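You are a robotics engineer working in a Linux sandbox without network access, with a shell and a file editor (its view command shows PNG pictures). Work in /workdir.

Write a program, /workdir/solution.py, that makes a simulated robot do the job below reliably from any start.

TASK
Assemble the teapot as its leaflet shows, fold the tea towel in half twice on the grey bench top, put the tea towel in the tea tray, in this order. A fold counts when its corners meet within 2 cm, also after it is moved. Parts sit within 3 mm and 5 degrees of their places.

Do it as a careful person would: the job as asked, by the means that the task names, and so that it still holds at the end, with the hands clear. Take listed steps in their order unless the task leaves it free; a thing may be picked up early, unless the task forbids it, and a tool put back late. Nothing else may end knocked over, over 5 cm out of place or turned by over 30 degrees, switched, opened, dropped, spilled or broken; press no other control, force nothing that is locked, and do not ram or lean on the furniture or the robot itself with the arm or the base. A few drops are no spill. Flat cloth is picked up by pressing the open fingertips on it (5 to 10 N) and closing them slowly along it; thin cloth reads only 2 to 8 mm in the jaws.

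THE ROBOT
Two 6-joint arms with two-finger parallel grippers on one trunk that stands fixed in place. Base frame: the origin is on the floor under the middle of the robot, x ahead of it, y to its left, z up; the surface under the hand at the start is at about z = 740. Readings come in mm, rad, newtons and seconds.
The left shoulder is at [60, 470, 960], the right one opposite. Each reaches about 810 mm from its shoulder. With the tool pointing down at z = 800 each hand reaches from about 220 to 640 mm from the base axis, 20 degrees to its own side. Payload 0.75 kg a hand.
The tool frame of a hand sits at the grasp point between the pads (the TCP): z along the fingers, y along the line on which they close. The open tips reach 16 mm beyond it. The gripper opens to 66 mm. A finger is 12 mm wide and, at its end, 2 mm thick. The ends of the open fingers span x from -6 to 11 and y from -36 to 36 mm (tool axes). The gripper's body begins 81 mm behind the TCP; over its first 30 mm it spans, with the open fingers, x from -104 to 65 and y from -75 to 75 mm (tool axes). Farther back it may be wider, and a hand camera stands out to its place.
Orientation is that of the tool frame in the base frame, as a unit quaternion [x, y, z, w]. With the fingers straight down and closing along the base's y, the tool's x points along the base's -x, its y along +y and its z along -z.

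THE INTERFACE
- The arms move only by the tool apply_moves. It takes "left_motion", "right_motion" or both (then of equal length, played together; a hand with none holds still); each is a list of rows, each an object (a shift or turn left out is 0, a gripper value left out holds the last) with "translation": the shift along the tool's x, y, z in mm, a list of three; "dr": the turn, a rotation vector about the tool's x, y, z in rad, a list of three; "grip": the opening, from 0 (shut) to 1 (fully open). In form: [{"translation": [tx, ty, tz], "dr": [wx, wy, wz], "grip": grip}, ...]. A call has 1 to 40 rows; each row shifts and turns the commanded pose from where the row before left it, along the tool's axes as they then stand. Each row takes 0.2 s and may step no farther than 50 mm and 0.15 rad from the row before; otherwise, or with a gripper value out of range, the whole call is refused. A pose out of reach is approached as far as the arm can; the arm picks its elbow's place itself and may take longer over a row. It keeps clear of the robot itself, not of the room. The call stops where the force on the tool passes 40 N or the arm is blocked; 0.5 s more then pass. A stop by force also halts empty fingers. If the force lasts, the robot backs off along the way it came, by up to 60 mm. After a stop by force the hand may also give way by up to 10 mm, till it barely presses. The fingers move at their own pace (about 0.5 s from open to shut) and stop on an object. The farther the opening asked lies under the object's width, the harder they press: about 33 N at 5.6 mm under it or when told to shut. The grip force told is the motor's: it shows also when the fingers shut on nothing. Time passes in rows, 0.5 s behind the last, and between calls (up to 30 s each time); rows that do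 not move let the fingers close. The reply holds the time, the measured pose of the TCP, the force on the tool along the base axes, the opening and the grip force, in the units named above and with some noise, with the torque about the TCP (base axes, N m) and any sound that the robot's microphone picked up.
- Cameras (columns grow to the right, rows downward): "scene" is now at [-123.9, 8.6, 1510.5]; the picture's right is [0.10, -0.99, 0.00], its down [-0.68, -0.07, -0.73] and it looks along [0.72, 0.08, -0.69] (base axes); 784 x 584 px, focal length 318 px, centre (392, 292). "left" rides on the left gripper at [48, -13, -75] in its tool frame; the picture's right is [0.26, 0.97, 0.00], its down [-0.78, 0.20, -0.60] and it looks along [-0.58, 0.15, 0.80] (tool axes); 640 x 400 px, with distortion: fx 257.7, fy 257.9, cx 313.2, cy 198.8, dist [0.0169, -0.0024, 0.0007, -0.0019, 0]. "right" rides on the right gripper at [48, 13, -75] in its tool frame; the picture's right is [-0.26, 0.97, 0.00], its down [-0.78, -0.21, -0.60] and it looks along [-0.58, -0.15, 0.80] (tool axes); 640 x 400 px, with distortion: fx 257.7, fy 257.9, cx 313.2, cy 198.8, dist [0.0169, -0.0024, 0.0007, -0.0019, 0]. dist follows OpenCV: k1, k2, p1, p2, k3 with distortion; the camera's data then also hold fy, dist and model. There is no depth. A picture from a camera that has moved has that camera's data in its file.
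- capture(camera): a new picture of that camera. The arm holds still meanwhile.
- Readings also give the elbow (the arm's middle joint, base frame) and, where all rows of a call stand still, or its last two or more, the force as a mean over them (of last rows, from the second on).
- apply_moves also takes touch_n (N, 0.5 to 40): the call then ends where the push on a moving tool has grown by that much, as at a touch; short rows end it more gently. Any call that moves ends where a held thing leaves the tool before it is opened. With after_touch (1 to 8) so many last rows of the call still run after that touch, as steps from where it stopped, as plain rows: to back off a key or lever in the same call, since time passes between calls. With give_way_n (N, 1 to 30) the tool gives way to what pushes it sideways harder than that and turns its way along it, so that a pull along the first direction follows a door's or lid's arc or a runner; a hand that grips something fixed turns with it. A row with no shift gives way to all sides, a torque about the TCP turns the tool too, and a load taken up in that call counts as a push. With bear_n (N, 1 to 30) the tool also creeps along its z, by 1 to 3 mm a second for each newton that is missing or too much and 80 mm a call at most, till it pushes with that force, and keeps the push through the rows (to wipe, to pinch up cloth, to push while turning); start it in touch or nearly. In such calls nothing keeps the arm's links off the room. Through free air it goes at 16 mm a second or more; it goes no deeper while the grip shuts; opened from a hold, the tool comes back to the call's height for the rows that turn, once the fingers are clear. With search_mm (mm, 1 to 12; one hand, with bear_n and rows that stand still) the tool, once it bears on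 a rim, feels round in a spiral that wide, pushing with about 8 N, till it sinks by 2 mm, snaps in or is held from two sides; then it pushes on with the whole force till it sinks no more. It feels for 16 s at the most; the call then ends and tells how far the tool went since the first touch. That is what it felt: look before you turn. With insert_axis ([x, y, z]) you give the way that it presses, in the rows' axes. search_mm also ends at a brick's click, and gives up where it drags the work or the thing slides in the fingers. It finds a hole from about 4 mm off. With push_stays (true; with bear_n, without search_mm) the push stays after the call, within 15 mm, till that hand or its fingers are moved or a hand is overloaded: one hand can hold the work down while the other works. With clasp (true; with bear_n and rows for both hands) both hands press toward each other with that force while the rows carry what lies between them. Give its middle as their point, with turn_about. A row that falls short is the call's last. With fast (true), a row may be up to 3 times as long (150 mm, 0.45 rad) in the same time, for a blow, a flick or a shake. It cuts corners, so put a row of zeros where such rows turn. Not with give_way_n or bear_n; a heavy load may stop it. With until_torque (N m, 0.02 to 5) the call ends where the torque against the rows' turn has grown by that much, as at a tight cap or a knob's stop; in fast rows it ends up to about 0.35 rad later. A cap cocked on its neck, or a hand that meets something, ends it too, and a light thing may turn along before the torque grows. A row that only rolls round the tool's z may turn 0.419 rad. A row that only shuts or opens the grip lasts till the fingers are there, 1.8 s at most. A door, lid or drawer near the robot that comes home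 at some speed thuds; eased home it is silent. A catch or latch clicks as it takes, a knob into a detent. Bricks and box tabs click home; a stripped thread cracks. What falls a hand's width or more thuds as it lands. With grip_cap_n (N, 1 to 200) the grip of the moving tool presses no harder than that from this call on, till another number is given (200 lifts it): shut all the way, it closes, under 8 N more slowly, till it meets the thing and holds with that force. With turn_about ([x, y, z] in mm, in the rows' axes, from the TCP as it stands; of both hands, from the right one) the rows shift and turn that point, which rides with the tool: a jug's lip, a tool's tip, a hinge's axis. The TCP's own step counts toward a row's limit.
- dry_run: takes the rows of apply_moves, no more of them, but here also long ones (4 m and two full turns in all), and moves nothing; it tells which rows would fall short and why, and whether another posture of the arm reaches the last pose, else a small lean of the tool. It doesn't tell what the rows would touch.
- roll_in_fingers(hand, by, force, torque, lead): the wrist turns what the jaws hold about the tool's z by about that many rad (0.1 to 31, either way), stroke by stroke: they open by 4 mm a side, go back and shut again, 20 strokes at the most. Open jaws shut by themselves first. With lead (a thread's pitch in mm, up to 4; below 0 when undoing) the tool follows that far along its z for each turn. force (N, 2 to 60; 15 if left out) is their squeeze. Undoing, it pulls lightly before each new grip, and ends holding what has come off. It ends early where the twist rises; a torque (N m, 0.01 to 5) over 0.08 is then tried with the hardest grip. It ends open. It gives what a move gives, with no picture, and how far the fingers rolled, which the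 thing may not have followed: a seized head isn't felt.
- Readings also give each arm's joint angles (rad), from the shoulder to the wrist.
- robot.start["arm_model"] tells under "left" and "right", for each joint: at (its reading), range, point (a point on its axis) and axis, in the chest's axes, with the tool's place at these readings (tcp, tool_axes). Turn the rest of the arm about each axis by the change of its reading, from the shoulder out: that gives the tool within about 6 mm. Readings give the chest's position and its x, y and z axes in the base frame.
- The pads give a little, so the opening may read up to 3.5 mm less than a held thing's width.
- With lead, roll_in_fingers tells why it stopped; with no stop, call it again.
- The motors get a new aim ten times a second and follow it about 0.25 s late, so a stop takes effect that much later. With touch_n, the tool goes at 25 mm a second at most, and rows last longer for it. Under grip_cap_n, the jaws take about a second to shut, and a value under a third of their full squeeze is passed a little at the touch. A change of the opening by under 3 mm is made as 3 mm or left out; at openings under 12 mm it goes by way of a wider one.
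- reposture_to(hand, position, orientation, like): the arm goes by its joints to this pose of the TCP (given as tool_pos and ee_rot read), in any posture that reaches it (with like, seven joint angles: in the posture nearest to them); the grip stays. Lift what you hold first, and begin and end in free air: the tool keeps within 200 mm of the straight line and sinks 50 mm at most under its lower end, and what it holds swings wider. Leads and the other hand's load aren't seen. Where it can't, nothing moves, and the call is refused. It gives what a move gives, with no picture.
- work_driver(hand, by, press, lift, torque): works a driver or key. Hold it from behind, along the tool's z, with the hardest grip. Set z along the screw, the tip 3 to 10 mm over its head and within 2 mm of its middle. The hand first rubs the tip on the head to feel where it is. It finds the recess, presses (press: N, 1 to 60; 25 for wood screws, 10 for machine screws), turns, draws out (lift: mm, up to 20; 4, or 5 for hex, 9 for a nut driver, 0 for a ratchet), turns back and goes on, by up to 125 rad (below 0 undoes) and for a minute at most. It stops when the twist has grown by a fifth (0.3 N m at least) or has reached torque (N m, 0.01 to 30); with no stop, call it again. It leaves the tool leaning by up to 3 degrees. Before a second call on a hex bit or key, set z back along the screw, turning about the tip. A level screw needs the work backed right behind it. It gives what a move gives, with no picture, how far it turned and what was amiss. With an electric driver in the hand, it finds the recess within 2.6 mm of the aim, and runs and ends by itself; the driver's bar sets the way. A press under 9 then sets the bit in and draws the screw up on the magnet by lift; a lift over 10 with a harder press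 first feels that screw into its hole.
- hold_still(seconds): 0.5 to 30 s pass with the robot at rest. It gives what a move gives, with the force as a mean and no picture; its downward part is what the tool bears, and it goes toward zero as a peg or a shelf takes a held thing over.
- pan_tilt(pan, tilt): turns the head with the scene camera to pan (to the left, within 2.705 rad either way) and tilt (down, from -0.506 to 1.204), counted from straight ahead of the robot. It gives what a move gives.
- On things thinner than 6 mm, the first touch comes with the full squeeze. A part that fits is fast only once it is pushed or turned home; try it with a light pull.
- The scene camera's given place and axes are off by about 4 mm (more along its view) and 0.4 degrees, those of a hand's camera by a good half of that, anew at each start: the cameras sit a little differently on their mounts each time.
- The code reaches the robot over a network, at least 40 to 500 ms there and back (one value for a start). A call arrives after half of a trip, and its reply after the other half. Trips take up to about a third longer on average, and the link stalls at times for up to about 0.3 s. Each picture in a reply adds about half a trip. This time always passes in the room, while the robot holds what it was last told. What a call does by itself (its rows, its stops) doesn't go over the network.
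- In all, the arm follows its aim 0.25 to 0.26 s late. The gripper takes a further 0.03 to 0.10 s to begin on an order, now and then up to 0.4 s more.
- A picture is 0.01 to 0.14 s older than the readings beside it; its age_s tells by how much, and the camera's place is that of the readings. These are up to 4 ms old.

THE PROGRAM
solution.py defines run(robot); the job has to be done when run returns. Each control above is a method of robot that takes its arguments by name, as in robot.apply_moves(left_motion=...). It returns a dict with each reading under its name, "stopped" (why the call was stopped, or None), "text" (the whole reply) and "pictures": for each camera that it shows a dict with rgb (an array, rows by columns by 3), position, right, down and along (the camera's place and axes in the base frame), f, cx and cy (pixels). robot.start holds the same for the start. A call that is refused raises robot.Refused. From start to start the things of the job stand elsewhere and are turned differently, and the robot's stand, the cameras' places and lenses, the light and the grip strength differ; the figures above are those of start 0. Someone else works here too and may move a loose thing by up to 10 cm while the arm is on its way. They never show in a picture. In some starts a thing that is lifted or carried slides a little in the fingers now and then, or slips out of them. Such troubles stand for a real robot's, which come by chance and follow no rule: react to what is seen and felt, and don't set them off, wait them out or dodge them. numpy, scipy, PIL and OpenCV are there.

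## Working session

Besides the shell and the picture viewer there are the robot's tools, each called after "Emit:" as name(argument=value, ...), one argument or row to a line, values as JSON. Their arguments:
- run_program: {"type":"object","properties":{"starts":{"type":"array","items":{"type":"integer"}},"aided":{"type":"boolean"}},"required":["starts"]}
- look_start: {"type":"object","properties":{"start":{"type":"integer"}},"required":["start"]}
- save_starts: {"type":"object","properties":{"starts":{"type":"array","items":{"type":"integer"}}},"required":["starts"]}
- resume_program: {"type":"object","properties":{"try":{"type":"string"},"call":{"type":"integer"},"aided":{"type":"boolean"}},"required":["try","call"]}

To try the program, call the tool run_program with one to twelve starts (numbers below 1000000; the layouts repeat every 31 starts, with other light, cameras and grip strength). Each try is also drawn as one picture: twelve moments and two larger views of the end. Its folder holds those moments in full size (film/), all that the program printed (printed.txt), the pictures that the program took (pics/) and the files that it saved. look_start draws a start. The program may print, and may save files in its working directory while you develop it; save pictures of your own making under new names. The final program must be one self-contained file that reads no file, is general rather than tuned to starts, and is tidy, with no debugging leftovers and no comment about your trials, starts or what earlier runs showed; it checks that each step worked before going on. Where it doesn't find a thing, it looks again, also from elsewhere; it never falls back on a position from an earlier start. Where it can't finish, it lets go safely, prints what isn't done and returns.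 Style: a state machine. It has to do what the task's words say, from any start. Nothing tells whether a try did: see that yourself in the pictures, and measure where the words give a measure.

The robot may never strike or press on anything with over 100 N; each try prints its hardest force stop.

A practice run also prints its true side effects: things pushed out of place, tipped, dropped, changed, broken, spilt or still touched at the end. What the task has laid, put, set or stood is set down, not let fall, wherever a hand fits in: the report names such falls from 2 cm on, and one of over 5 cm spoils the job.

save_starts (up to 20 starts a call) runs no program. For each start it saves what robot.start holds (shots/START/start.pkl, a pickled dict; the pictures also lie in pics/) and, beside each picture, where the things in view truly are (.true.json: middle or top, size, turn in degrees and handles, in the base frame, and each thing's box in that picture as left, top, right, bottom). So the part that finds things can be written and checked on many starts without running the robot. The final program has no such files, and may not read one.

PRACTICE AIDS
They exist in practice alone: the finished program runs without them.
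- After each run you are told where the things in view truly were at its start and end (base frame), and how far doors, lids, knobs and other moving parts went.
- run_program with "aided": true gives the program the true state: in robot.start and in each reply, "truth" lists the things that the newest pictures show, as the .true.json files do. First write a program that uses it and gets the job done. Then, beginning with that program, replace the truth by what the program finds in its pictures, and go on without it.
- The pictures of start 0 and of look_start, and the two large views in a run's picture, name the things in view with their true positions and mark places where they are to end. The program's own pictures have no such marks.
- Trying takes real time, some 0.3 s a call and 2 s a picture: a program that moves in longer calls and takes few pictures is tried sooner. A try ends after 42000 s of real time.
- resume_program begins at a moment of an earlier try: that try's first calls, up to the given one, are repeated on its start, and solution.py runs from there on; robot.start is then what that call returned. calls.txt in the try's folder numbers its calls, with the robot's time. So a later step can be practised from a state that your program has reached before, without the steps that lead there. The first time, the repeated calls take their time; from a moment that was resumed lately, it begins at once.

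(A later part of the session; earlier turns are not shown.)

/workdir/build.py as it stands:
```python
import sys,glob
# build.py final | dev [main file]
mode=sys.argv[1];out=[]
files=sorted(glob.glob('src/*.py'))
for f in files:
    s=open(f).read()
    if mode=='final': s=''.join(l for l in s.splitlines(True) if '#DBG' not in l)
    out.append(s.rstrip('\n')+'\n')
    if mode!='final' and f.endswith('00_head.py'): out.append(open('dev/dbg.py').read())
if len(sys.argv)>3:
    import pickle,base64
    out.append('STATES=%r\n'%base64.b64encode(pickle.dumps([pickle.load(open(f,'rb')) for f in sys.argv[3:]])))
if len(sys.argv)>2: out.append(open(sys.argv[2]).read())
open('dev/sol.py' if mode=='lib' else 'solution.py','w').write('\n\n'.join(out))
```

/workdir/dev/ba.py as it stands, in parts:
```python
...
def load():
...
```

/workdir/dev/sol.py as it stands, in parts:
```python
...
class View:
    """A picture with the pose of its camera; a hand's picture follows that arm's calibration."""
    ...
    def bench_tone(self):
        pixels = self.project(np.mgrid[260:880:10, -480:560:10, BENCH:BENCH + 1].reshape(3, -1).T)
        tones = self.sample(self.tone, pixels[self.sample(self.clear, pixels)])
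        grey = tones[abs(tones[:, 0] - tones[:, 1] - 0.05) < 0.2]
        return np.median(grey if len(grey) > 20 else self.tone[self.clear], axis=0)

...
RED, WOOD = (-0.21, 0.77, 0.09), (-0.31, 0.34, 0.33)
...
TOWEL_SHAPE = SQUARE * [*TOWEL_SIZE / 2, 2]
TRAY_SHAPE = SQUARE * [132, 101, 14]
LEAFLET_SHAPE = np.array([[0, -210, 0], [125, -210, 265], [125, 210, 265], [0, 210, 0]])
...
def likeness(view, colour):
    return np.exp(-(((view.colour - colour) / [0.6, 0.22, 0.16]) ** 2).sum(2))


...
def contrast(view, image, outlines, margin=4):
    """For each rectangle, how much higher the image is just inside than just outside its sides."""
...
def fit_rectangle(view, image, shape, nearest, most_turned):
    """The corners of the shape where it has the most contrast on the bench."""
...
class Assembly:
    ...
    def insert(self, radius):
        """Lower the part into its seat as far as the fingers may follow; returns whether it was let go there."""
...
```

Emit:
run_program(
  starts=[1072,1073,1074,1075,1076,1077,1078,1079,1080,1081,1082,1083],
)

```text
start 1072: the program ran to its end; ended at 1050 s after 488 calls; force stops 0; side effects: none; picture: runs/116_start1072/film.png
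truly, at the start (base frame, mm): teapot warmer base middle [506.0, 309.0, 746.0], turned 39.0 degrees; candle dish middle [389.0, -526.0, 746.0], turned 17.0 degrees; tealight middle [650.0, -307.0, 748.0], turned 134.0 degrees; warmer ring middle [496.0, 531.0, 762.0], turned -19.0 degrees; enamel teapot middle [316.0, 357.0, 786.0], turned -101.0 degrees; tea strainer middle [355.0, 525.0, 773.0], turned 101.0 degrees; teapot lid middle [723.0, -214.0, 756.0], turned 25.0 degrees; tea towel middle [351.0, 12.0, 741.0], its own corners [[204.0, -194.0, 741.0], [486.0, -194.0, 741.0], [491.0, 208.0, 741.0], [210.0, 209.0, 744.0]], 100% lying open; grey bench top top [550.0, 0.0, 740.0], turned -90.0 degrees; tray top [369.0, -339.0, 746.0], turned -94.0 degrees
truly, at the end (base frame, mm): teapot warmer base middle [506.0, 309.0, 746.0], turned 39.0 degrees; warmer ring middle [506.0, 310.0, 768.0], turned -47.0 degrees; enamel teapot middle [506.0, 310.0, 831.0], turned 179.0 degrees; tea strainer middle [505.0, 310.0, 855.0], turned 71.0 degrees; teapot lid middle [505.0, 311.0, 897.0], turned 157.0 degrees; tea towel middle [375.0, -332.0, 750.0], its own corners [[300.0, -240.0, 755.0], [306.0, -241.0, 747.0], [310.0, -241.0, 761.0], [308.0, -239.0, 761.0]], 27% lying open; grey bench top top [550.0, 0.0, 740.0], turned -90.0 degrees; tray top [369.0, -339.0, 746.0], turned -94.0 degrees
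All done.

start 1073: the program ran to its end; ended at 1054 s after 457 calls; force stops 0; side effects: none; picture: runs/116_start1073/film.png
truly, at the start (base frame, mm): teapot warmer base middle [499.0, 242.0, 746.0], turned -80.0 degrees; candle dish middle [614.0, -101.0, 746.0], turned -106.0 degrees; tealight middle [628.0, -295.0, 748.0], turned -111.0 degrees; warmer ring middle [637.0, 284.0, 762.0], turned 87.0 degrees; enamel teapot middle [319.0, 336.0, 786.0], turned -93.0 degrees; tea strainer middle [518.0, 369.0, 773.0], turned 123.0 degrees; teapot lid middle [753.0, -448.0, 756.0], turned 83.0 degrees; tea towel middle [435.0, -49.0, 741.0], its own corners [[286.0, -254.0, 742.0], [568.0, -256.0, 741.0], [577.0, 147.0, 741.0], [295.0, 149.0, 744.0]], 100% lying open; grey bench top top [600.0, -50.0, 740.0], turned -90.0 degrees; tray top [410.0, -398.0, 746.0], turned -109.0 degrees; tea tray middle [410.0, -398.0, 749.0], turned -109.0 degrees
truly, at the end (base frame, mm): teapot warmer base middle [499.0, 242.0, 746.0], turned -80.0 degrees; warmer ring middle [499.0, 242.0, 768.0], turned 36.0 degrees; enamel teapot middle [500.0, 243.0, 831.0], turned -179.0 degrees; tea strainer middle [499.0, 243.0, 855.0], turned 167.0 degrees; teapot lid middle [499.0, 242.0, 897.0], turned 171.0 degrees; tea towel middle [416.0, -393.0, 750.0], its own corners [[367.0, -284.0, 749.0], [371.0, -286.0, 747.0], [373.0, -288.0, 755.0], [375.0, -287.0, 754.0]], 28% lying open; grey bench top top [600.0, -50.0, 740.0], turned -90.0 degrees; tray top [410.0, -398.0, 746.0], turned -109.0 degrees; tea tray middle [410.0, -398.0, 749.0], turned -109.0 degrees
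go_to_part: the tealight is not where it was
All done.

start 1074: the program ran to its end; ended at 1083 s after 513 calls; force stops 0; side effects: none; picture: runs/116_start1074/film.png
truly, at the start (base frame, mm): teapot warmer base middle [485.0, 288.0, 746.0], turned -86.0 degrees; candle dish middle [571.0, -536.0, 746.0], turned 150.0 degrees; tealight middle [604.0, -372.0, 748.0], turned 16.0 degrees; warmer ring middle [521.0, 502.0, 762.0], turned 143.0 degrees; enamel teapot middle [333.0, 326.0, 786.0], turned -85.0 degrees; tea strainer middle [612.0, 244.0, 773.0], turned 35.0 degrees; teapot lid middle [664.0, -139.0, 756.0], turned 142.0 degrees; tea towel middle [402.0, 4.0, 741.0], its own corners [[284.0, -219.0, 742.0], [563.0, -182.0, 741.0], [514.0, 218.0, 741.0], [236.0, 180.0, 743.0]], 100% lying open; grey bench top top [600.0, 0.0, 740.0], turned -90.0 degrees; tray top [380.0, -347.0, 746.0], turned -90.0 degrees; tea tray middle [380.0, -347.0, 749.0], turned -90.0 degrees
truly, at the end (base frame, mm): teapot warmer base middle [485.0, 288.0, 746.0], turned -86.0 degrees; warmer ring middle [484.0, 288.0, 768.0], turned 119.0 degrees; enamel teapot middle [483.0, 289.0, 831.0], turned -179.0 degrees; tea strainer middle [483.0, 290.0, 855.0], turned 33.0 degrees; teapot lid middle [482.0, 290.0, 897.0], turned -160.0 degrees; tea towel middle [384.0, -340.0, 750.0], its own corners [[303.0, -256.0, 749.0], [305.0, -257.0, 747.0], [308.0, -257.0, 752.0], [304.0, -255.0, 750.0]], 27% lying open; grey bench top top [600.0, 0.0, 740.0], turned -90.0 degrees; tray top [380.0, -347.0, 746.0], turned -90.0 degrees
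All done.

start 1075: the program ran to its end; ended at 941 s after 441 calls; force stops 0; side effects: none; picture: runs/116_start1075/film.png
truly, at the start (base frame, mm): teapot warmer base middle [476.0, 445.0, 746.0], turned -99.0 degrees; candle dish middle [668.0, -205.0, 746.0], turned 22.0 degrees; tealight middle [607.0, 69.0, 748.0], turned 16.0 degrees; warmer ring middle [620.0, 483.0, 762.0], turned -83.0 degrees; enamel teapot middle [326.0, 463.0, 786.0], turned -91.0 degrees; tea strainer middle [552.0, 617.0, 773.0], turned -90.0 degrees; teapot lid middle [630.0, -96.0, 756.0], turned 90.0 degrees; tea towel middle [398.0, 168.0, 741.0], its own corners [[251.0, -37.0, 741.0], [532.0, -38.0, 741.0], [538.0, 364.0, 741.0], [257.0, 365.0, 744.0]], 100% lying open; grey bench top top [600.0, 150.0, 740.0], turned -90.0 degrees; tray top [391.0, -238.0, 746.0], turned -76.0 degrees; tea tray middle [391.0, -238.0, 749.0], turned -76.0 degrees
truly, at the end (base frame, mm): teapot warmer base middle [476.0, 445.0, 746.0], turned -99.0 degrees; warmer ring middle [476.0, 445.0, 768.0], turned -85.0 degrees; enamel teapot middle [475.0, 445.0, 831.0], turned -179.0 degrees; tea strainer middle [476.0, 445.0, 855.0], turned -110.0 degrees; teapot lid middle [476.0, 445.0, 897.0], turned 168.0 degrees; tea towel middle [389.0, -236.0, 750.0], its own corners [[282.0, -191.0, 750.0], [286.0, -189.0, 747.0], [282.0, -199.0, 752.0], [282.0, -195.0, 751.0]], 28% lying open; grey bench top top [600.0, 150.0, 740.0], turned -90.0 degrees; tray top [391.0, -238.0, 746.0], turned -76.0 degrees
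seat_part: stopped in row 7 (left hand): the held thing left the tool; the commanded pose is now the measured one
All done.

start 1076: the program ran to its end; ended at 30 s after 25 calls; force stops 0; side effects: none; picture: runs/116_start1076/film.png
truly, at the start (base frame, mm): teapot warmer base middle [526.0, 269.0, 746.0], turned -86.0 degrees; candle dish middle [667.0, -383.0, 746.0], turned -68.0 degrees; tealight middle [656.0, -231.0, 748.0], turned -42.0 degrees; warmer ring middle [554.0, 408.0, 762.0], turned -84.0 degrees; enamel teapot middle [317.0, 357.0, 786.0], turned -99.0 degrees; tea strainer middle [546.0, 564.0, 773.0], turned 48.0 degrees; teapot lid middle [736.0, -273.0, 756.0], turned -8.0 degrees; tea towel middle [363.0, -2.0, 741.0], its own corners [[222.0, -211.0, 741.0], [503.0, -204.0, 741.0], [498.0, 199.0, 741.0], [217.0, 191.0, 744.0]], 100% lying open; grey bench top top [550.0, 0.0, 740.0], turned -90.0 degrees; tray top [403.0, -397.0, 746.0], turned -78.0 degrees; tea tray middle [403.0, -397.0, 749.0], turned -78.0 degrees
truly, at the end (base frame, mm): teapot warmer base middle [526.0, 269.0, 746.0], turned -86.0 degrees; candle dish middle [667.0, -383.0, 746.0], turned -68.0 degrees; tealight middle [656.0, -231.0, 748.0], turned -42.0 degrees; warmer ring middle [554.0, 408.0, 762.0], turned -84.0 degrees; enamel teapot middle [317.0, 357.0, 786.0], turned -99.0 degrees; tea strainer middle [546.0, 564.0, 773.0], turned 48.0 degrees; teapot lid middle [736.0, -273.0, 756.0], turned -8.0 degrees; tea towel middle [363.0, -2.0, 741.0], its own corners [[222.0, -211.0, 741.0], [503.0, -204.0, 741.0], [498.0, 199.0, 741.0], [217.0, 191.0, 744.0]], 100% lying open; grey bench top top [550.0, 0.0, 740.0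], turned -90.0 degrees; tray top [403.0, -397.0, 746.0], turned -78.0 degrees; tea tray middle [403.0, -397.0, 749.0], turned -78.0 degrees
survey: the tea towel, the tea tray or the leaflet is not to be seen
survey: the tea towel, the tea tray or the leaflet is not to be seen
survey: the tea towel, the tea tray or the leaflet is not to be seen
survey: the tea towel, the tea tray or the leaflet is not to be seen
survey: the tea towel, the tea tray or the leaflet is not to be seen
survey: the tea towel, the tea tray or the leaflet is not to be seen
survey: the tea towel, the tea tray or the leaflet is not to be seen
survey: the tea towel, the tea tray or the leaflet is not to be seen
Not done: assemble the teapot; fold the tea towel; fold it again; put it in the tea tray

start 1077: the program ran to its end; ended at 939 s after 432 calls; force stops 0; side effects: none; picture: runs/116_start1077/film.png
truly, at the start (base frame, mm): teapot warmer base middle [424.0, 310.0, 746.0], turned -90.0 degrees; candle dish middle [582.0, -335.0, 746.0], turned 115.0 degrees; tealight middle [579.0, -70.0, 748.0], turned 147.0 degrees; warmer ring middle [584.0, 316.0, 762.0], turned -6.0 degrees; enamel teapot middle [259.0, 318.0, 786.0], turned -95.0 degrees; tea strainer middle [342.0, 544.0, 773.0], turned 53.0 degrees; teapot lid middle [635.0, -236.0, 756.0], turned -71.0 degrees; tea towel middle [356.0, 18.0, 741.0], its own corners [[211.0, -189.0, 741.0], [492.0, -186.0, 741.0], [494.0, 216.0, 741.0], [213.0, 213.0, 743.0]], 100% lying open; grey bench top top [550.0, 0.0, 740.0], turned -90.0 degrees; tray top [362.0, -394.0, 746.0], turned -91.0 degrees; tea tray middle [362.0, -394.0, 749.0], turned -91.0 degrees
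truly, at the end (base frame, mm): teapot warmer base middle [424.0, 310.0, 746.0], turned -90.0 degrees; warmer ring middle [424.0, 310.0, 768.0], turned -11.0 degrees; enamel teapot middle [423.0, 310.0, 831.0], turned -179.0 degrees; tea strainer middle [423.0, 310.0, 855.0], turned 11.0 degrees; teapot lid middle [423.0, 310.0, 897.0], turned 2.0 degrees; tea towel middle [360.0, -386.0, 750.0], its own corners [[277.0, -301.0, 749.0], [279.0, -302.0, 747.0], [281.0, -308.0, 752.0], [277.0, -305.0, 751.0]], 27% lying open; grey bench top top [550.0, 0.0, 740.0], turned -90.0 degrees; tray top [362.0, -394.0, 746.0], turned -91.0 degrees; tea tray middle [362.0, -394.0, 749.0], turned -91.0 degrees
All done.

start 1078: the program ran to its end; ended at 1109 s after 463 calls; force stops 0; side effects: none; picture: runs/116_start1078/film.png
truly, at the start (base frame, mm): teapot warmer base middle [490.0, 394.0, 746.0], turned -93.0 degrees; candle dish middle [584.0, -283.0, 746.0], turned -173.0 degrees; tealight middle [612.0, -493.0, 748.0], turned -122.0 degrees; warmer ring middle [630.0, 374.0, 762.0], turned -87.0 degrees; enamel teapot middle [312.0, 407.0, 786.0], turned -95.0 degrees; tea strainer middle [490.0, 527.0, 773.0], turned 1.0 degrees; teapot lid middle [699.0, -323.0, 756.0], turned -145.0 degrees; tea towel middle [446.0, 35.0, 741.0], its own corners [[297.0, -169.0, 741.0], [578.0, -172.0, 741.0], [588.0, 230.0, 741.0], [307.0, 233.0, 744.0]], 100% lying open; grey bench top top [600.0, 50.0, 740.0], turned -90.0 degrees; tray top [401.0, -334.0, 746.0], turned -90.0 degrees; tea tray middle [401.0, -334.0, 749.0], turned -90.0 degrees
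truly, at the end (base frame, mm): teapot warmer base middle [490.0, 394.0, 746.0], turned -93.0 degrees; warmer ring middle [489.0, 395.0, 768.0], turned -118.0 degrees; enamel teapot middle [489.0, 395.0, 831.0], turned -179.0 degrees; tea strainer middle [490.0, 395.0, 855.0], turned -67.0 degrees; teapot lid middle [490.0, 395.0, 897.0], turned -57.0 degrees; tea towel middle [405.0, -326.0, 750.0], its own corners [[323.0, -241.0, 748.0], [328.0, -241.0, 747.0], [324.0, -244.0, 751.0], [320.0, -242.0, 749.0]], 27% lying open; grey bench top top [600.0, 50.0, 740.0], turned -90.0 degrees; tray top [401.0, -334.0, 746.0], turned -90.0 degrees
go_to_part: the strainer is not where it was
All done.

start 1079: the program ran to its end; ended at 1016 s after 474 calls; force stops 0; side effects: none; picture: runs/116_start1079/film.png
truly, at the start (base frame, mm): teapot warmer base middle [428.0, 413.0, 746.0], turned -87.0 degrees; candle dish middle [589.0, -254.0, 746.0], turned -119.0 degrees; tealight middle [590.0, -155.0, 748.0], turned 68.0 degrees; warmer ring middle [579.0, 463.0, 762.0], turned 78.0 degrees; enamel teapot middle [278.0, 435.0, 786.0], turned -85.0 degrees; tea strainer middle [454.0, 564.0, 773.0], turned -144.0 degrees; teapot lid middle [713.0, -420.0, 756.0], turned 56.0 degrees; tea towel middle [439.0, 104.0, 741.0], its own corners [[289.0, -99.0, 741.0], [570.0, -104.0, 741.0], [582.0, 299.0, 741.0], [301.0, 303.0, 743.0]], 100% lying open; grey bench top top [550.0, 100.0, 740.0], turned -90.0 degrees; tray top [373.0, -267.0, 746.0], turned -100.0 degrees; tea tray middle [373.0, -267.0, 749.0], turned -100.0 degrees
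truly, at the end (base frame, mm): teapot warmer base middle [428.0, 413.0, 746.0], turned -87.0 degrees; warmer ring middle [427.0, 413.0, 768.0], turned 72.0 degrees; enamel teapot middle [427.0, 414.0, 831.0], turned 175.0 degrees; tea strainer middle [428.0, 414.0, 855.0], turned -166.0 degrees; teapot lid middle [429.0, 413.0, 897.0], turned 156.0 degrees; tea towel middle [369.0, -268.0, 750.0], its own corners [[291.0, -177.0, 749.0], [294.0, -179.0, 747.0], [293.0, -185.0, 752.0], [290.0, -181.0, 750.0]], 27% lying open; grey bench top top [550.0, 100.0, 740.0], turned -90.0 degrees; tray top [373.0, -267.0, 746.0], turned -100.0 degrees
pick_part: the right hand has come down on something
All done.

start 1080: the program ran to its end; ended at 1042 s after 430 calls; force stops 0; side effects: none; picture: runs/116_start1080/film.png
truly, at the start (base frame, mm): teapot warmer base middle [481.0, 402.0, 746.0], turned -90.0 degrees; candle dish middle [590.0, 186.0, 746.0], turned 130.0 degrees; tealight middle [634.0, -148.0, 748.0], turned -58.0 degrees; warmer ring middle [527.0, 613.0, 762.0], turned -81.0 degrees; enamel teapot middle [292.0, 439.0, 786.0], turned -77.0 degrees; tea strainer middle [408.0, 647.0, 773.0], turned -102.0 degrees; teapot lid middle [692.0, -271.0, 756.0], turned -96.0 degrees; tea towel middle [374.0, 108.0, 741.0], its own corners [[218.0, -91.0, 741.0], [499.0, -103.0, 741.0], [523.0, 298.0, 741.0], [242.0, 311.0, 744.0]], 100% lying open; grey bench top top [550.0, 100.0, 740.0], turned -90.0 degrees; tray top [354.0, -288.0, 746.0], turned -81.0 degrees
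truly, at the end (base frame, mm): teapot warmer base middle [481.0, 402.0, 746.0], turned -90.0 degrees; warmer ring middle [480.0, 402.0, 768.0], turned -109.0 degrees; enamel teapot middle [480.0, 401.0, 831.0], turned -179.0 degrees; tea strainer middle [481.0, 401.0, 855.0], turned -138.0 degrees; teapot lid middle [481.0, 402.0, 897.0], turned 0.0 degrees; tea towel middle [357.0, -281.0, 750.0], its own corners [[262.0, -209.0, 748.0], [268.0, -208.0, 747.0], [265.0, -214.0, 752.0], [262.0, -212.0, 750.0]], 27% lying open; grey bench top top [550.0, 100.0, 740.0], turned -90.0 degrees; tray top [354.0, -288.0, 746.0], turned -81.0 degrees
All done.

start 1081: the program ran to its end; ended at 1124 s after 498 calls; force stops 0; side effects: none; picture: runs/116_start1081/film.png
truly, at the start (base frame, mm): teapot warmer base middle [485.0, 259.0, 746.0], turned -88.0 degrees; candle dish middle [695.0, -423.0, 746.0], turned -178.0 degrees; tealight middle [621.0, -415.0, 748.0], turned 20.0 degrees; warmer ring middle [618.0, 305.0, 762.0], turned 88.0 degrees; enamel teapot middle [316.0, 340.0, 786.0], turned -85.0 degrees; tea strainer middle [460.0, 461.0, 773.0], turned 160.0 degrees; teapot lid middle [722.0, -278.0, 756.0], turned -74.0 degrees; tea towel middle [448.0, -65.0, 741.0], its own corners [[300.0, -268.0, 748.0], [579.0, -265.0, 760.0], [590.0, 130.0, 741.0], [309.0, 132.0, 743.0]], 100% lying open; grey bench top top [600.0, -50.0, 740.0], turned -90.0 degrees; tray top [420.0, -364.0, 746.0], turned -88.0 degrees; tea tray middle [420.0, -364.0, 749.0], turned -88.0 degrees
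truly, at the end (base frame, mm): teapot warmer base middle [485.0, 259.0, 746.0], turned -88.0 degrees; warmer ring middle [485.0, 260.0, 768.0], turned 64.0 degrees; enamel teapot middle [485.0, 260.0, 831.0], turned 179.0 degrees; tea strainer middle [485.0, 260.0, 855.0], turned 135.0 degrees; teapot lid middle [485.0, 259.0, 897.0], turned -6.0 degrees; tea towel middle [418.0, -361.0, 750.0], its own corners [[319.0, -300.0, 748.0], [324.0, -297.0, 747.0], [320.0, -302.0, 751.0], [315.0, -303.0, 749.0]], 28% lying open; grey bench top top [600.0, -50.0, 740.0], turned -90.0 degrees; tray top [420.0, -364.0, 746.0], turned -88.0 degrees
All done.

start 1082: the program ran to its end; ended at 1128 s after 473 calls; force stops 0; side effects: none; picture: runs/116_start1082/film.png
truly, at the start (base frame, mm): teapot warmer base middle [443.0, 390.0, 746.0], turned -92.0 degrees; candle dish middle [600.0, -28.0, 746.0], turned -110.0 degrees; tealight middle [597.0, -396.0, 748.0], turned -1.0 degrees; warmer ring middle [582.0, 421.0, 762.0], turned -88.0 degrees; enamel teapot middle [293.0, 477.0, 786.0], turned -86.0 degrees; tea strainer middle [531.0, 545.0, 773.0], turned 100.0 degrees; teapot lid middle [699.0, -269.0, 756.0], turned 53.0 degrees; tea towel middle [399.0, 96.0, 741.0], its own corners [[251.0, -108.0, 741.0], [532.0, -111.0, 741.0], [541.0, 291.0, 741.0], [260.0, 294.0, 744.0]], 100% lying open; grey bench top top [550.0, 100.0, 740.0], turned -90.0 degrees; tray top [334.0, -227.0, 746.0], turned -81.0 degrees
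truly, at the end (base frame, mm): teapot warmer base middle [443.0, 390.0, 746.0], turned -92.0 degrees; warmer ring middle [443.0, 390.0, 768.0], turned -91.0 degrees; enamel teapot middle [444.0, 390.0, 831.0], turned -180.0 degrees; tea strainer middle [443.0, 391.0, 855.0], turned 80.0 degrees; teapot lid middle [444.0, 390.0, 897.0], turned 146.0 degrees; tea towel middle [336.0, -222.0, 750.0], its own corners [[247.0, -147.0, 748.0], [251.0, -146.0, 747.0], [248.0, -151.0, 751.0], [246.0, -149.0, 750.0]], 27% lying open; grey bench top top [550.0, 100.0, 740.0], turned -90.0 degrees; tray top [334.0, -227.0, 746.0], turned -81.0 degrees
seat_part: stopped in row 6 (left hand): the held thing left the tool; the commanded pose is now the measured one
All done.

start 1083: the program ran to its end; ended at 1015 s after 449 calls; force stops 0; side effects: none; picture: runs/116_start1083/film.png
truly, at the start (base frame, mm): teapot warmer base middle [494.0, 287.0, 746.0], turned -112.0 degrees; candle dish middle [578.0, -11.0, 746.0], turned -165.0 degrees; tealight middle [564.0, -514.0, 748.0], turned -125.0 degrees; warmer ring middle [549.0, 498.0, 762.0], turned 95.0 degrees; enamel teapot middle [268.0, 342.0, 786.0], turned 77.0 degrees; tea strainer middle [413.0, 457.0, 773.0], turned 2.0 degrees; teapot lid middle [755.0, -283.0, 756.0], turned 162.0 degrees; tea towel middle [371.0, -23.0, 741.0], its own corners [[225.0, -229.0, 741.0], [506.0, -228.0, 741.0], [511.0, 173.0, 741.0], [230.0, 173.0, 744.0]], 100% lying open; grey bench top top [550.0, 0.0, 740.0], turned -90.0 degrees; tray top [349.0, -365.0, 746.0], turned -96.0 degrees; tea tray middle [349.0, -365.0, 749.0], turned -96.0 degrees
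truly, at the end (base frame, mm): teapot warmer base middle [493.0, 287.0, 746.0], turned -112.0 degrees; warmer ring middle [493.0, 287.0, 768.0], turned 75.0 degrees; enamel teapot middle [493.0, 287.0, 831.0], turned -1.0 degrees; tea strainer middle [493.0, 288.0, 855.0], turned -19.0 degrees; teapot lid middle [493.0, 289.0, 897.0], turned -62.0 degrees; tea towel middle [354.0, -357.0, 750.0], its own corners [[279.0, -266.0, 749.0], [282.0, -267.0, 747.0], [283.0, -268.0, 752.0], [283.0, -266.0, 750.0]], 27% lying open; grey bench top top [550.0, 0.0, 740.0], turned -90.0 degrees; tray top [349.0, -365.0, 746.0], turned -96.0 degrees
seat_part: stopped in row 10 (left hand): the held thing left the tool; the commanded pose is now the measured one
All done.
```

```bash
cd /workdir && ls runs/116_start1076/pics | head -30; cat src/50_bench.py; ls dev shots | head -300 | tr '\n' ' '
```

```text
000_left.json
000_left.png
000_right.json
000_right.png
000_scene.json
000_scene.png
005_scene.json
005_scene.png
008_scene.json
008_scene.png
011_scene.json
011_scene.png
014_scene.json
014_scene.png
017_scene.json
017_scene.png
020_scene.json
020_scene.png
023_scene.json
023_scene.png
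026_scene.json
026_scene.png
# ---------------------------------------------------------------- what stands on the bench

RED, WOOD = (-0.21, 0.77, 0.09), (-0.31, 0.34, 0.33)
TOWEL_SIZE = np.array([282.0, 402.0])
CLOTH = 1.0
TRAY_FLOOR = BENCH + 6
SQUARE = np.array([[-1, -1, 1], [1, -1, 1], [1, 1, 1], [-1, 1, 1]])
TOWEL_SHAPE = SQUARE * [*TOWEL_SIZE / 2, 2]
TRAY_SHAPE = SQUARE * [132, 101, 14]
LEAFLET_SHAPE = np.array([[0, -210, 0], [125, -210, 265], [125, 210, 265], [0, 210, 0]])
# The teapot's handle and spout: distance from its axis toward the handle, and height.
HANDLE = np.array([(68, 68), (80, 70), (93, 62), (95, 45), (90, 30), (75, 24)])
SPOUT = np.array([(-73, 32), (-81, 50), (-88, 68), (-95, 81)])
# Boxes round the hand, each from its lowest to its highest corner; for a finger, y counts outward from its pad.
FINGER_BOXES = np.array([[(-7, 0, 0), (12, 9, 16)], [(-14, 0, -20), (17, 18, 0)], [(-23, 0, -45), (22, 35, -20)],
                         [(-30, 0, -81), (22, 40, -45)]])
BODY_BOXES = np.array([[(-27, -75, -105), (24, 75, -81)], [(-104, -26, -135), (-30, 26, -95)],
                       [(24, -28, -95), (65, 28, -70)], [(-38, -38, -225), (38, 38, -105)]])
FOREARM_RADIUS = 45
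DECK = np.mgrid[172:173, -700:701:25, BENCH:870:30].reshape(3, -1).T
# Nearer than this line the robot's deck hides the bench from the scene camera.
SIGHT_LINE = np.mgrid[232:233, -700:701:20, BENCH:BENCH + 1].reshape(3, -1).T


def likeness(view, colour):
    return np.exp(-(((view.colour - colour) / [0.6, 0.22, 0.16]) ** 2).sum(2))


def along_sides(corners, count):
    shares = ((np.arange(count) + 0.5) / count)[:, None, None]
    return (corners + (np.roll(corners, -1, 0) - corners) * shares).reshape(-1, 3)


def inset(corners, point):
    """How far a point lies inside a convex outline whose corners run anticlockwise."""
    inward = np.cross(UP, unit(np.roll(corners, -1, 0) - corners))
    return ((point - corners) * inward).sum(1).min()


def contrast(view, image, outlines, margin=4):
    """For each rectangle, how much higher the image is just inside than just outside its sides."""
    sides = np.roll(outlines, -1, -2) - outlines
    rim = outlines + np.multiply.outer(np.linspace(0.05, 0.95, 10), sides)
    inward = margin * unit(np.roll(sides, -1, -2))
    steps = view.sample(image, view.project(rim + inward)) - view.sample(image, view.project(rim - inward))
    return np.average(steps, (0, -1), weights=rim[..., 0] > SIGHT_LINE[0, 0])


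def fit_rectangle(view, image, shape, nearest, most_turned):
    """The corners of the shape where it has the most contrast on the bench."""
    guesses = np.mgrid[nearest:830:30, -720:721:30, -most_turned:most_turned + 1:10].reshape(3, -1).T
    for margin in (30, 12, 6, 4):
        outlines = np.array([shape @ rot_z(yaw * DEG).T + [x, y, BENCH] for x, y, yaw in guesses])
        best = contrast(view, image, outlines, margin).argmax()
        guesses = guesses[best] + np.mgrid[-4:5, -4:5, -4:5].reshape(3, -1).T * [1, 1, 0.3] * margin / 4
    return outlines[best]


def handle_bearing(view, foot):
    angles = np.arange(0, 360, 2) * DEG
    match = 0
    for line, colour in ((HANDLE, GREEN), (SPOUT, CREAM)):
        points = np.array([foot + line[:, :1] * direction(angle) + line[:, 1:] * UP for angle in angles])
        beside = ~TEAPOT.hides(points.reshape(-1, 3) - foot + 150 * unit(points.reshape(-1, 3) - view.eye),
                               view.eye - foot).reshape(len(angles), -1)
        match += ((view.sample(likeness(view, colour), view.project(points)) - 0.3) * beside).sum(1)
    return angles[(match + np.roll(match, 1) + np.roll(match, -1)).argmax()]


def surface(part, handle=0.0):
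    """Points all over a part, in its own frame."""
    circle = np.array([direction(angle) for angle in np.arange(0, 360, 20) * DEG])
    points = [r * circle + z * UP for r, z in part.section[:part.section[:, 1].argmax() + 1]] + [[part.height * UP]]
    if part is TEAPOT:
        points += [[(r + 7 * np.sign(r)) * direction(handle) + (z + 7) * UP for r, z in (*HANDLE, *SPOUT)]]
    return np.concatenate(points)


class Bench:
    """Where things were last seen, and how much room they leave."""

    def __init__(self):
        self.feet = {}
        self.fallen = {}    # the axes of a part that lies on its side
        self.handle = 0.0
        self.towel = self.tray = self.leaflet = None

    @property
    def poses(self):
        return {part: (foot, self.fallen.get(part, UPRIGHT)) for part, foot in self.feet.items()}

    def note(self, part, foot, axes):
        self.feet[part] = foot
        self.fallen.pop(part, None)
        if axes[2, 2] < np.cos(FALLEN / 2):
            self.fallen[part] = axes

    def read_flat_things(self, view):
        paper = np.clip(view.colour[..., 0] / 0.25, 0, 1)
        cloth = cv2.morphologyEx(likeness(view, RED), cv2.MORPH_CLOSE, np.ones((15, 15)))
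        for name, image, *sought in (("towel", cloth, TOWEL_SHAPE, 250, 85),
                                     ("tray", likeness(view, WOOD), TRAY_SHAPE, 250, 85),
                                     ("leaflet", paper, LEAFLET_SHAPE, 550, 25)):
            found, known = fit_rectangle(view, image, *sought), getattr(self, name)
            dbg(name, found.mean(0), bearing(found[3] - found[0]) / DEG, contrast(view, image, found))  #DBG
            if contrast(view, image, found) > max(0.2, 0 if known is None else contrast(view, image, known)):
                setattr(self, name, found)

    def scan(self, view, part, height=BENCH):
        """The best match for a part with its foot at this height, anywhere but in the leaflet's drawings."""
        cells = np.mgrid[230:880:80, -720:900:100, height:height + 0.5].reshape(3, -1).T
        reaches = (60 * view.focal[0] / np.maximum((cells - view.eye) @ view.axes[:, 2], 300)).astype(int)
        found = [Sighting(view, part, (cell, UPRIGHT)).search(reach)
                 for cell, reach, shown in zip(cells, reaches, view.shows(cells)) if shown]
        rays = self.leaflet - view.eye
        hidden = (view.eye + rays * (BENCH - view.eye[2]) / np.minimum(rays[:, 2:], -20)) * [1, 1, 0]
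        found = sorted((seen for seen in found if inset(hidden, seen.foot) < 0), key=lambda seen: -seen.merit)
        return max((seen.search(2).refine() for seen in found[:4]), key=lambda seen: seen.merit)

    def find_stray(self, view, earlier, part):
        """Where a lost part may lie: the spot that is neither bare bench nor as it was in an earlier picture."""
        grid = np.mgrid[200:900:2.5, -600:760:2.5, BENCH:BENCH + 1][..., 0].transpose(1, 2, 0)
        now, then = view.colour_at(grid), earlier.colour_at(grid)
        change = length(now - np.clip(now, cv2.erode(then, np.ones((5, 5))), cv2.dilate(then, np.ones((5, 5)))))
        known = np.zeros(view.clear.shape, np.uint8)
        for points in (self.leaflet, *(foot + surface(other, self.handle)
                                       for other, foot in self.feet.items() if other is not part)):
            cv2.fillConvexPoly(known, cv2.convexHull(view.project(points).astype(np.int32)), 1)
        free = view.sample(cv2.dilate(known, np.ones((7, 7))), view.project(grid)) == 0
        new = np.clip(np.minimum(change, length(now)) / 0.1 - 0.4, 0, 1) * free * view.shows(grid) * earlier.shows(grid)
        _, share, _, spot = cv2.minMaxLoc(cv2.GaussianBlur(new, (0, 0), 10))
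        dbg("stray", share, grid[spot[::-1]])  #DBG
        if share < 0.4:
            raise StepFailed(f"the {part.name} is not to be seen")
        return self.on_top(view.cast(view.project(grid[spot[::-1]]), BENCH + 5))

    def on_top(self, point):
        """The point put on the bench, the flat towel or the tray's floor, whichever is there."""
        on_tray, on_towel = (inset(outline, point) > 0 for outline in (self.tray, self.towel))
        return at_height(point, TRAY_FLOOR if on_tray else BENCH + CLOTH * on_towel)

    def open_spots(self, clearance, *without):
        """Points among the things, on the bare bench or well inside the flat towel, so far from each of them."""
        near = cKDTree(self.obstacles(*without)[:, :2])
        taken = np.array([*self.tray, *self.leaflet, *self.feet.values()])[:, 1]
        grid = np.mgrid[290:620:30, taken.min():taken.max():30, BENCH:BENCH + 1].reshape(3, -1).T
        return [self.on_top(spot) for spot in grid
                if abs(inset(self.towel, spot)) > 45 and inset(self.tray, spot) < 0
                and near.query(spot[:2])[0] > clearance]

    def footprints(self):
        """Points round everything that the towel has to keep away from."""
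        circle = np.array([direction(angle) for angle in np.arange(0, 360, 10) * DEG])
        return np.concatenate([SIGHT_LINE, along_sides(self.tray, 15), self.tray, along_sides(self.leaflet, 20),
                               self.leaflet, self.feet[BASE] + (BASE.radius + 2) * circle])

    def obstacles(self, *without):
        low, high = self.leaflet[[0, 3]], self.leaflet[[1, 2]]
        points = [DECK, along_sides(self.tray, 12) + 4 * UP]
        points += [along_sides(low + (high - low) * share, 15)[::2] for share in np.linspace(0, 1, 12)]
        points += [along_sides(self.leaflet, 15)]
        points += [foot + surface(part, self.handle) @ axes.T
                   for part, (foot, axes) in self.poses.items() if part not in without]
        return np.concatenate(points)


def hand_boxes(opening):
    return np.sort(np.concatenate([*on_fingers(FINGER_BOXES, opening), BODY_BOXES]), axis=1)


def hand_points(pose, opening):
    """Points all over the hand."""
    shares = np.mgrid[0:1:5j, 0:1:7j, 0:1:4j].reshape(3, -1).T
    return pose[0] + np.concatenate([low + (high - low) * shares for low, high in hand_boxes(opening)]) @ pose[1].T


def room(arm, pose, opening, obstacles):
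    """The least distance from the hand and forearm to the obstacles."""
    points = (obstacles - pose[0]) @ pose[1]
    gaps = [length(points - np.clip(points, low, high)).min() for low, high in hand_boxes(opening)]
    elbow, wrist = arm.chain(arm.inverse(pose))[:2]
    shares = np.clip((obstacles - elbow) @ (wrist - elbow) / FOREARM ** 2, 0, 1)
    return min(*gaps, length(obstacles - elbow - shares[:, None] * (wrist - elbow)).min() - FOREARM_RADIUS)


def tool_axes(heading, lean, slant=0.0):
    """The fingers point down, leaning toward the heading and slanting to its right, and close across it."""
    return rot_z(heading) @ rot_y(-lean) @ TOOL_DOWN @ rot([slant, 0, 0])


def route(arm, goal, obstacles, load=None, step=30.0):
    """A path to the goal that rises only as far as needed. load: points of a held thing, in the tool frame."""
    near = cKDTree(obstacles)

    def free(pose):
        if load is not None:
            points = pose[0] + load @ pose[1].T
            # The soft arm dips on its way, and a load that brushes the towel rucks it up.
            if points[:, 2].min() < BENCH + 38 or near.query(points)[0].min() < 15:
                return False
        return room(arm, pose, arm.opening, obstacles) > 18

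    line = arm.line(goal, step)
    line = [arm.pose] + (arm.sweep(goal, len(line)) if any(map(arm.cramped, line)) else line)
    lifts = np.array([next((lift for lift in range(0, 300, 15) if free(raised(pose, lift))), 300) for pose in line])
    lifts = np.minimum(np.maximum.accumulate(lifts), np.maximum.accumulate(lifts[::-1])[::-1])
    lifts = np.max([lifts, np.append(lifts[1:], 0), np.append(0, lifts[:-1])], axis=0)
    path = line[:1]
    for pose in [*map(raised, line, lifts), goal]:
        if len(path) == 1 or not all(map(np.allclose, pose, path[-1])):
            path += arm.line(pose, 1.4 * step, path[-1])
    return path[1:]
dev: a2.py asm.py ba.pkl ba.py benches.pkl benches.py c1.py c2.py c3.py c4.py c5.py c6.py c7.py c8.py c9.py cal_t.py cal_u.py cam.py cl.py cloth1.py clr_t.py col.py crop.py crops.py d1.py dbg.py down.py down_t.py ed.py ends.py errfit.py ev.py even_t.py even_t2.py f1.py f1s.py fal.py final_080.py final_088.py final_097.py final_098.py final_106.py final_116.py fing1.py fing2.py fit_t.py floor_t.py gap_t.py guard.py h1.py hand_t.py hide_t.py hold_s.py hold_t.py hump.py hv.py ins.py jam2_t.py jam3_t.py jam4_t.py jam_t.py kin.py kin2.py kin3.py kin4.py land_t.py last.sh lay.py lean_t.py lf.py lg.sh lib0.py lib1.py lint.py log.txt m1.py m2.py m3.py m4.py m5.py m6.py m7.py m8.py m9.py mark.py mark_t.py mk.sh mock.py mont.py moved_t.py off.py opt.py ov.py peek.py pinch_t.py plan_2.py plan_3.py plan_a.py plan_f.py plan_t.py plot.py pot_t.py prof.py pv.py r190.py reach_t.py reg.py rel_t.py rep.py sc.py scan_t.py scv.py seat_t.py sec2_t.py sec_t.py see.py sheet.py sol.py src_057 src_059 src_062 src_063 src_077 src_079 src_080 src_097 src_098 src_106 src_116 st.py st2.py steel_t.py stiff.py survey0.py sv.py swing_t.py swing_t2.py t.sh t1.png t1.py t2.png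 t2.py tip.py towr.py tray_t.py trl.py tw.py tw2.py tw3.py under_t.py vw.py x1.py x2.py x3.py x4.py x5.py x6.py x7.py zoom.py  shots: 0 1 10 11 12 13 14 15 16 17 18 19 2 20 21 22 23 24 25 26 27 28 29 3 30 31 32 33 34 35 36 37 38 39 4 5 6 7 8 9 
```

View /workdir/runs/116_start1076/pics/005_scene.png

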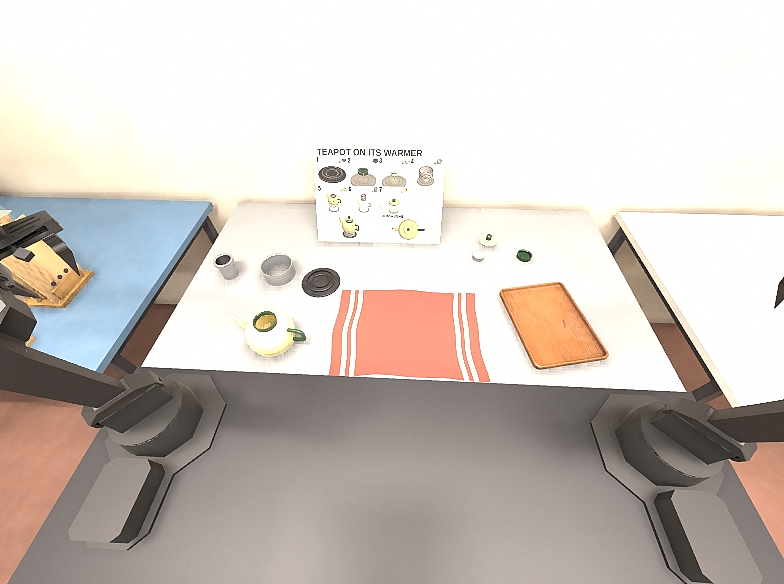

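```bash
cd /workdir && cat src/20_view.py; cat dev/tray_t.py; cat dev/land_t.py
```

```text
# ---------------------------------------------------------------- pictures

# A finger's edges as the hand camera sees them, and its hull; y counts outward from its pad.
FINGER_EDGES = np.array([[[7.3, 0.0, 15.6], [1.3, -0.1, 15.5]],
                         [[-1.8, 0.2, 12.5], [-22.26, 5.91, -43.5]],
                         [[9.44, 2.83, 13.5], [15.83, 16.83, -18.5]]])
FINGER_HULLS = [np.array([[9.3, 0, 15.6], [-0.7, 0, 15.6], [9.3, 2.5, 15.6], [-28, 7, -58], [19, 24, -35],
                          [5, 34, -62]]),
                np.array([[19, 8, -31], [21, 23, -33], [17, 34, -35], [8, 44, -46], [-25, 60, -66], [-25, 20, -66]])]


def on_fingers(points, opening):
    """Points of one finger, placed on both in the tool frame."""
    return [(points + [0, opening / 2, 0]) * [1, sign, 1] for sign in (1, -1)]


class View:
    """A picture with the pose of its camera; a hand's picture follows that arm's calibration."""

    def __init__(self, picture, arm=None, joints=None):
        self.rgb = picture["rgb"]
        self.focal = np.array([picture["f"], picture.get("fy", picture["f"])])
        self.centre = np.array([picture["cx"], picture["cy"]])
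        self.distortion = np.array(picture.get("dist", np.zeros(5)), float)
        self.arm = arm
        hidden = np.pad(np.zeros(np.subtract(self.rgb.shape[:2], 2), np.uint8), 1, constant_values=1)
        if arm:
            self.joints = arm.joints if joints is None else joints
            self.follow_arm()
            for hull in FINGER_HULLS:
                for points in on_fingers(hull, arm.opening):
                    pixels = self.lens((points - arm.mount[0]) @ arm.mount[1]).astype(np.int32)
                    cv2.fillConvexPoly(hidden, cv2.convexHull(pixels), 1)
        else:
            axes = np.column_stack([picture[key] for key in ("right", "down", "along")])
            self.given = np.array(picture["position"], float), rot(rotvec(axes))
            self.correct(np.zeros(6))
        self.clear = cv2.dilate(hidden, np.ones((9, 9))) == 0
        self.smooth = cv2.GaussianBlur(self.rgb.astype(np.float32) + 25, (0, 0), 0.7)
        self.tone = np.log(self.smooth)
        slope = cv2.Sobel(self.tone, -1, 1, 0) + 1j * cv2.Sobel(self.tone, -1, 0, 1)
        # The direction across the edges at each pixel, as a complex number with its angle doubled.
        self.grain = (slope ** 2).sum(2) / ((abs(slope) ** 2).sum(2) + 0.05)
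        # Lightness, red over green and green over blue, each against the bare bench.
        self.colour = (self.tone - self.bench_tone()) @ np.float32([[1 / 3, 1, 0], [1 / 3, -1, 1], [1 / 3, 0, -1]])

    def follow_arm(self):
        point, axes = self.tool = self.arm.forward(self.joints + self.arm.offset)
        self.eye, self.axes = point + axes @ self.arm.mount[0], axes @ self.arm.mount[1]

    def correct(self, error):
        """Shift and turn the scene camera from its given pose, along its own axes."""
        point, axes = self.given
        self.error, self.eye, self.axes = error, point + axes @ error[:3], axes @ rot(error[3:])

    def lens(self, points):
        """Pixels of points given in the camera's frame."""
        k1, k2, p1, p2, _ = self.distortion
        x, y = np.moveaxis(points[..., :2] / np.maximum(points[..., 2:], 1), -1, 0)
        r2 = np.minimum(x * x + y * y, 4)
        gain = 1 + k1 * r2 + k2 * r2 * r2 + np.clip(2 * p1 * y + 2 * p2 * x, -0.1, 0.1)
        return np.stack([x * gain + p2 * r2, y * gain + p1 * r2], -1) * self.focal + self.centre

    def project(self, points):
        return self.lens((points - self.eye) @ self.axes)

    def cast(self, pixel, z):
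        """The point at height z that a pixel shows."""
        ideal = cv2.undistortPoints(((pixel - self.centre) / self.focal).reshape(1, 1, 2), np.eye(3), self.distortion)
        ray = self.axes @ np.append(ideal, 1)
        return self.eye + ray * (z - self.eye[2]) / min(ray[2], -0.05)

    def sample(self, image, pixels):
        x, y = np.moveaxis(np.rint(pixels).astype(int), -1, 0)
        return image[np.clip(y, 0, image.shape[0] - 1), np.clip(x, 0, image.shape[1] - 1)]

    def colour_at(self, grid):
        return cv2.remap(self.colour, self.project(grid).astype(np.float32), None, cv2.INTER_LINEAR)

    def shows(self, points):
        return self.sample(self.clear, self.project(points))

    def bench_tone(self):
        pixels = self.project(np.mgrid[260:880:10, -480:560:10, BENCH:BENCH + 1].reshape(3, -1).T)
        tones = self.sample(self.tone, pixels[self.sample(self.clear, pixels)])
        grey = tones[abs(tones[:, 0] - tones[:, 1] - 0.05) < 0.2]
        return np.median(grey if len(grey) > 20 else self.tone[self.clear], axis=0)

    def nearest_edges(self, pixels, normals, reach):
        """How far along each normal the likeliest edge lies, and its weight from 0 to 1."""
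        steps = np.arange(-reach - 1, reach + 1.01, 0.5)
        shades = 0
        for side in (-1, 0, 1):
            spots = (pixels + side * normals[:, ::-1] * [1, -1])[:, None] + normals[:, None] * steps[:, None]
            shades += cv2.remap(self.smooth, spots.astype(np.float32), None, cv2.INTER_CUBIC,
                                borderMode=cv2.BORDER_REPLICATE)
        slope = length((shades[:, 2:] - shades[:, :-2]) / shades.mean(1, keepdims=True))
        before, peak, after, steps = slope[:, :-2], slope[:, 1:-1], slope[:, 2:], steps[2:-2]
        merit = np.sqrt(peak) * ((peak >= before) & (peak > after)) * np.exp(-(steps / reach) ** 2)
        best = np.arange(len(pixels)), merit.argmax(1)
        fine = 0.25 * (after - before)[best] / ((2 * peak - before - after)[best] + 1e-9)
        return steps[best[1]] + np.clip(fine, -0.5, 0.5), np.minimum(peak[best] / 0.1, 1) * (merit[best] > 0)


def normals_of(pixels, ahead):
    return unit((ahead - pixels)[:, ::-1] * [1, -1])


def calibrate_mount(arm, pictures):
    """Find where the camera sits on the hand from the fingers, which stay put in all its pictures."""
    view = View({**pictures[0], "rgb": np.mean([picture["rgb"] for picture in pictures], axis=0)}, arm)
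    start, end = np.concatenate(on_fingers(FINGER_EDGES, arm.opening)).transpose(1, 0, 2)
    shares = np.linspace(0, 1, 14)[:, None, None]
    points, ahead = [(start + (end - start) * t).reshape(-1, 3) for t in (shares, shares + 0.01)]
    place, axes = arm.mount

    def mount(change):
        return place + 2 * change[:3], rot(0.25 * DEG * change[3:]) @ axes

    def project(spots, change):
        return view.lens((spots - mount(change)[0]) @ mount(change)[1])

    change = np.zeros(6)
    for reach in (22, 10, 4, 2):
        pixels = project(points, change)
        normals = normals_of(pixels, project(ahead, change))
        gaps, weights = view.nearest_edges(pixels, normals, reach)
        weights *= ((pixels > 3) & (pixels < np.array(view.rgb.shape[1::-1]) - 4)).all(1)
        change = least_squares(
            lambda c: np.append((((project(points, c) - pixels) * normals).sum(1) - gaps) * weights, 0.3 * c),
            change, loss="soft_l1", f_scale=0.15 * reach).x
    dbg("mount", arm.side, change, np.median(abs(gaps)))  #DBG
    arm.mount = mount(change)
import sys,re,pickle,numpy as np
np.set_printoptions(precision=1,suppress=True,linewidth=200)
A=[]
for d in sys.argv[1:]:
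    f=open(d+'/views.pkl','rb')
    while True:
        try: r=pickle.load(f)
        except EOFError: break
    t=r['truth']['tray'];c=np.array(t.get('top',t.get('centre')));a=np.radians(t['yaw']+90);R=np.array([[np.cos(a),-np.sin(a)],[np.sin(a),np.cos(a)]])
    L=open(d+'/log.txt').read().split('\n');i=[k for k,l in enumerate(L) if 'STATE put_in_tray' in l]
    if not i: continue
    row=[]
    for tag in('lifted','towing','towed','loose'):
        l=[l for l in L[i[-1]:] if re.match(r'\[\d+ \d+\] '+tag+' TRUE',l)][0]
        k=(np.array(eval(re.search(r'TRUE (\[\[.*?\]\])',l)[1])).mean(0)-c)[:2]@R;p=(np.array(eval(re.findall(r'array\((\[.*?\])\)',l)[-1]))-c)[:2]@R
        row+=[*p,*k,np.degrees(np.arctan2(*(p-k)[::-1]))]
    A.append(row);print(d[5:],np.array(row).round().astype(int),'slid' if any('STATE slide' in l for l in L[i[-1]:]) else '',[l[12:] for l in L[i[-1]:] if 'home' in l][0].replace('np.float64','')[:0],[round(float(x)) for x in re.findall(r'\((\S+?)\)',[l for l in L[i[-1]:] if 'home' in l][0])])
A=np.array(A);print(A.mean(0),A.std(0),sep='\n');print(t)
import sys,json,glob;sys.path.insert(0,'/workdir/dev')
from sol import *
def pic(f):
    d=json.load(open(f[:-4]+'.json'));d['rgb']=cv2.imread(f)[...,::-1];return d
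A=[]
for run in sys.argv[1:]:
    F=sorted(glob.glob(run+'/pics/*_scene.png'));b=Bench();b.read_flat_things(View(pic(F[1])))
    v=View(pic(F[-1]))
    try: t=find_towel(v,b,bearing(b.tray[0]-b.tray[1]))
    except StepFailed: continue
    if t.size!=PACKET or t.middle[2]<TRAY_FLOOR: continue
    a=bearing(b.tray[1]-b.tray[0]);R=rot_z(a);o=(towel_outline(v,TRAY_FLOOR+6)-b.tray.mean(0))@R
    row=[*((t.middle-b.tray.mean(0))@R)[:2],wrap(t.angle-a,np.pi)/DEG,132+o[:,0].min(),132-o[:,0].max(),101+o[:,1].min(),101-o[:,1].max(),min(inset(b.tray,t.corner(*c)) for c in SQUARE[:,:2])]
    A.append(row);print(run[5:],np.round(row).astype(int))
print('x y turn | near far right left | min');print(np.mean(A,0),np.std(A,0))
```

```bash
cd /workdir && python build.py lib && cat > dev/flat_t.py <<'E'
import sys,json,glob;sys.path.insert(0,'/workdir/dev')
from sol import *
import sol
sol.dbg=lambda *a:None
from multiprocessing import Pool
def pic(f):
    d=json.load(open(f[:-4]+'.json'));d['rgb']=cv2.imread(f)[...,::-1];return d
def one(run):
    F=sorted(glob.glob(run+'/pics/*_scene.png'))
    if len(F)<2: return None
    view=View(pic(F[1]))
    paper = np.clip(view.colour[..., 0] / 0.25, 0, 1)
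    cloth = cv2.morphologyEx(likeness(view, RED), cv2.MORPH_CLOSE, np.ones((15, 15)))
    out=[]
    for name, image, *sought in (("towel", cloth, TOWEL_SHAPE, 250, 85),("tray", likeness(view, WOOD), TRAY_SHAPE, 250, 85),("leaflet", paper, LEAFLET_SHAPE, 550, 25)):
        out.append(contrast(view,image,fit_rectangle(view,image,*sought)))
    return run,np.exp(view.bench_tone())-25,out
if __name__=='__main__':
    R={r.split('start')[1]:r for r in sorted(glob.glob('runs/*_start*')) if int(r[5:8])>=57}
    with Pool(8) as p: A=[a for a in p.map(one,list(R.values())) if a]
    A.sort(key=lambda a:a[1].mean())
    for r,t,o in A[:8]+A[-16:]: print(r,t.round(),np.round(o,2))
    print(len(A),np.percentile([a[2] for a in A],[0,5,50,100],axis=0).round(2))
E
nproc; time python dev/flat_t.py
```

```text
2
runs/079_start307 [109. 111. 105.] [0.4 0.6 0.6]
runs/114_start1069 [120. 111.  98.] [0.6 0.7 0.7]
runs/106_start1049 [116. 111. 106.] [0.5 0.5 0.6]
runs/064_start191 [124. 113.  98.] [0.5 0.6 0.7]
runs/114_start1067 [114. 115. 109.] [0.4 0.4 0.5]
runs/068_start220 [106. 115. 118.] [0.5 0.6 0.7]
runs/116_start1083 [118. 116. 108.] [0.6 0.7 0.7]
runs/078_start300 [118. 117. 111.] [0.6 0.6 0.7]
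runs/099_start1037 [170. 162. 152.] [0.4 0.5 0.6]
runs/105_start1044 [169. 165. 150.] [0.5 0.6 0.6]
runs/099_start1046 [165. 164. 157.] [0.6 0.7 0.7]
runs/076_start221 [170. 164. 154.] [0.7 0.7 0.7]
runs/076_start258 [173. 164. 151.] [0.6 0.8 0.6]
runs/077_start284 [172. 170. 154.] [0.5 0.6 0.7]
runs/095_start1018 [176. 169. 154.] [0.5 0.7 0.6]
runs/088_start1019 [170. 169. 161.] [0.5 0.7 0.6]
runs/105_start1030 [175. 169. 161.] [0.4 0.7 0.6]
runs/068_start217 [182. 170. 153.] [0.4 0.6 0.6]
runs/076_start240 [179. 170. 159.] [0.6 0.7 0.7]
runs/079_start309 [177. 171. 160.] [0.6 0.6 0.6]
runs/063_start192 [177. 183. 175.] [0.6 0.7 0.7]
runs/078_start297 [185. 186. 180.] [0.5 0.6 0.6]
runs/077_start280 [192. 196. 195.] [0.6 0.7 0.6]
runs/116_start1076 [255. 254. 249.] [0.1 0.7 0. ]
182 [[0.1 0.3 0. ]
 [0.4 0.4 0.5]
 [0.5 0.6 0.6]
 [0.8 0.8 0.8]]
real	1m16.054s
user	2m4.473s
sys	0m14.293s
```

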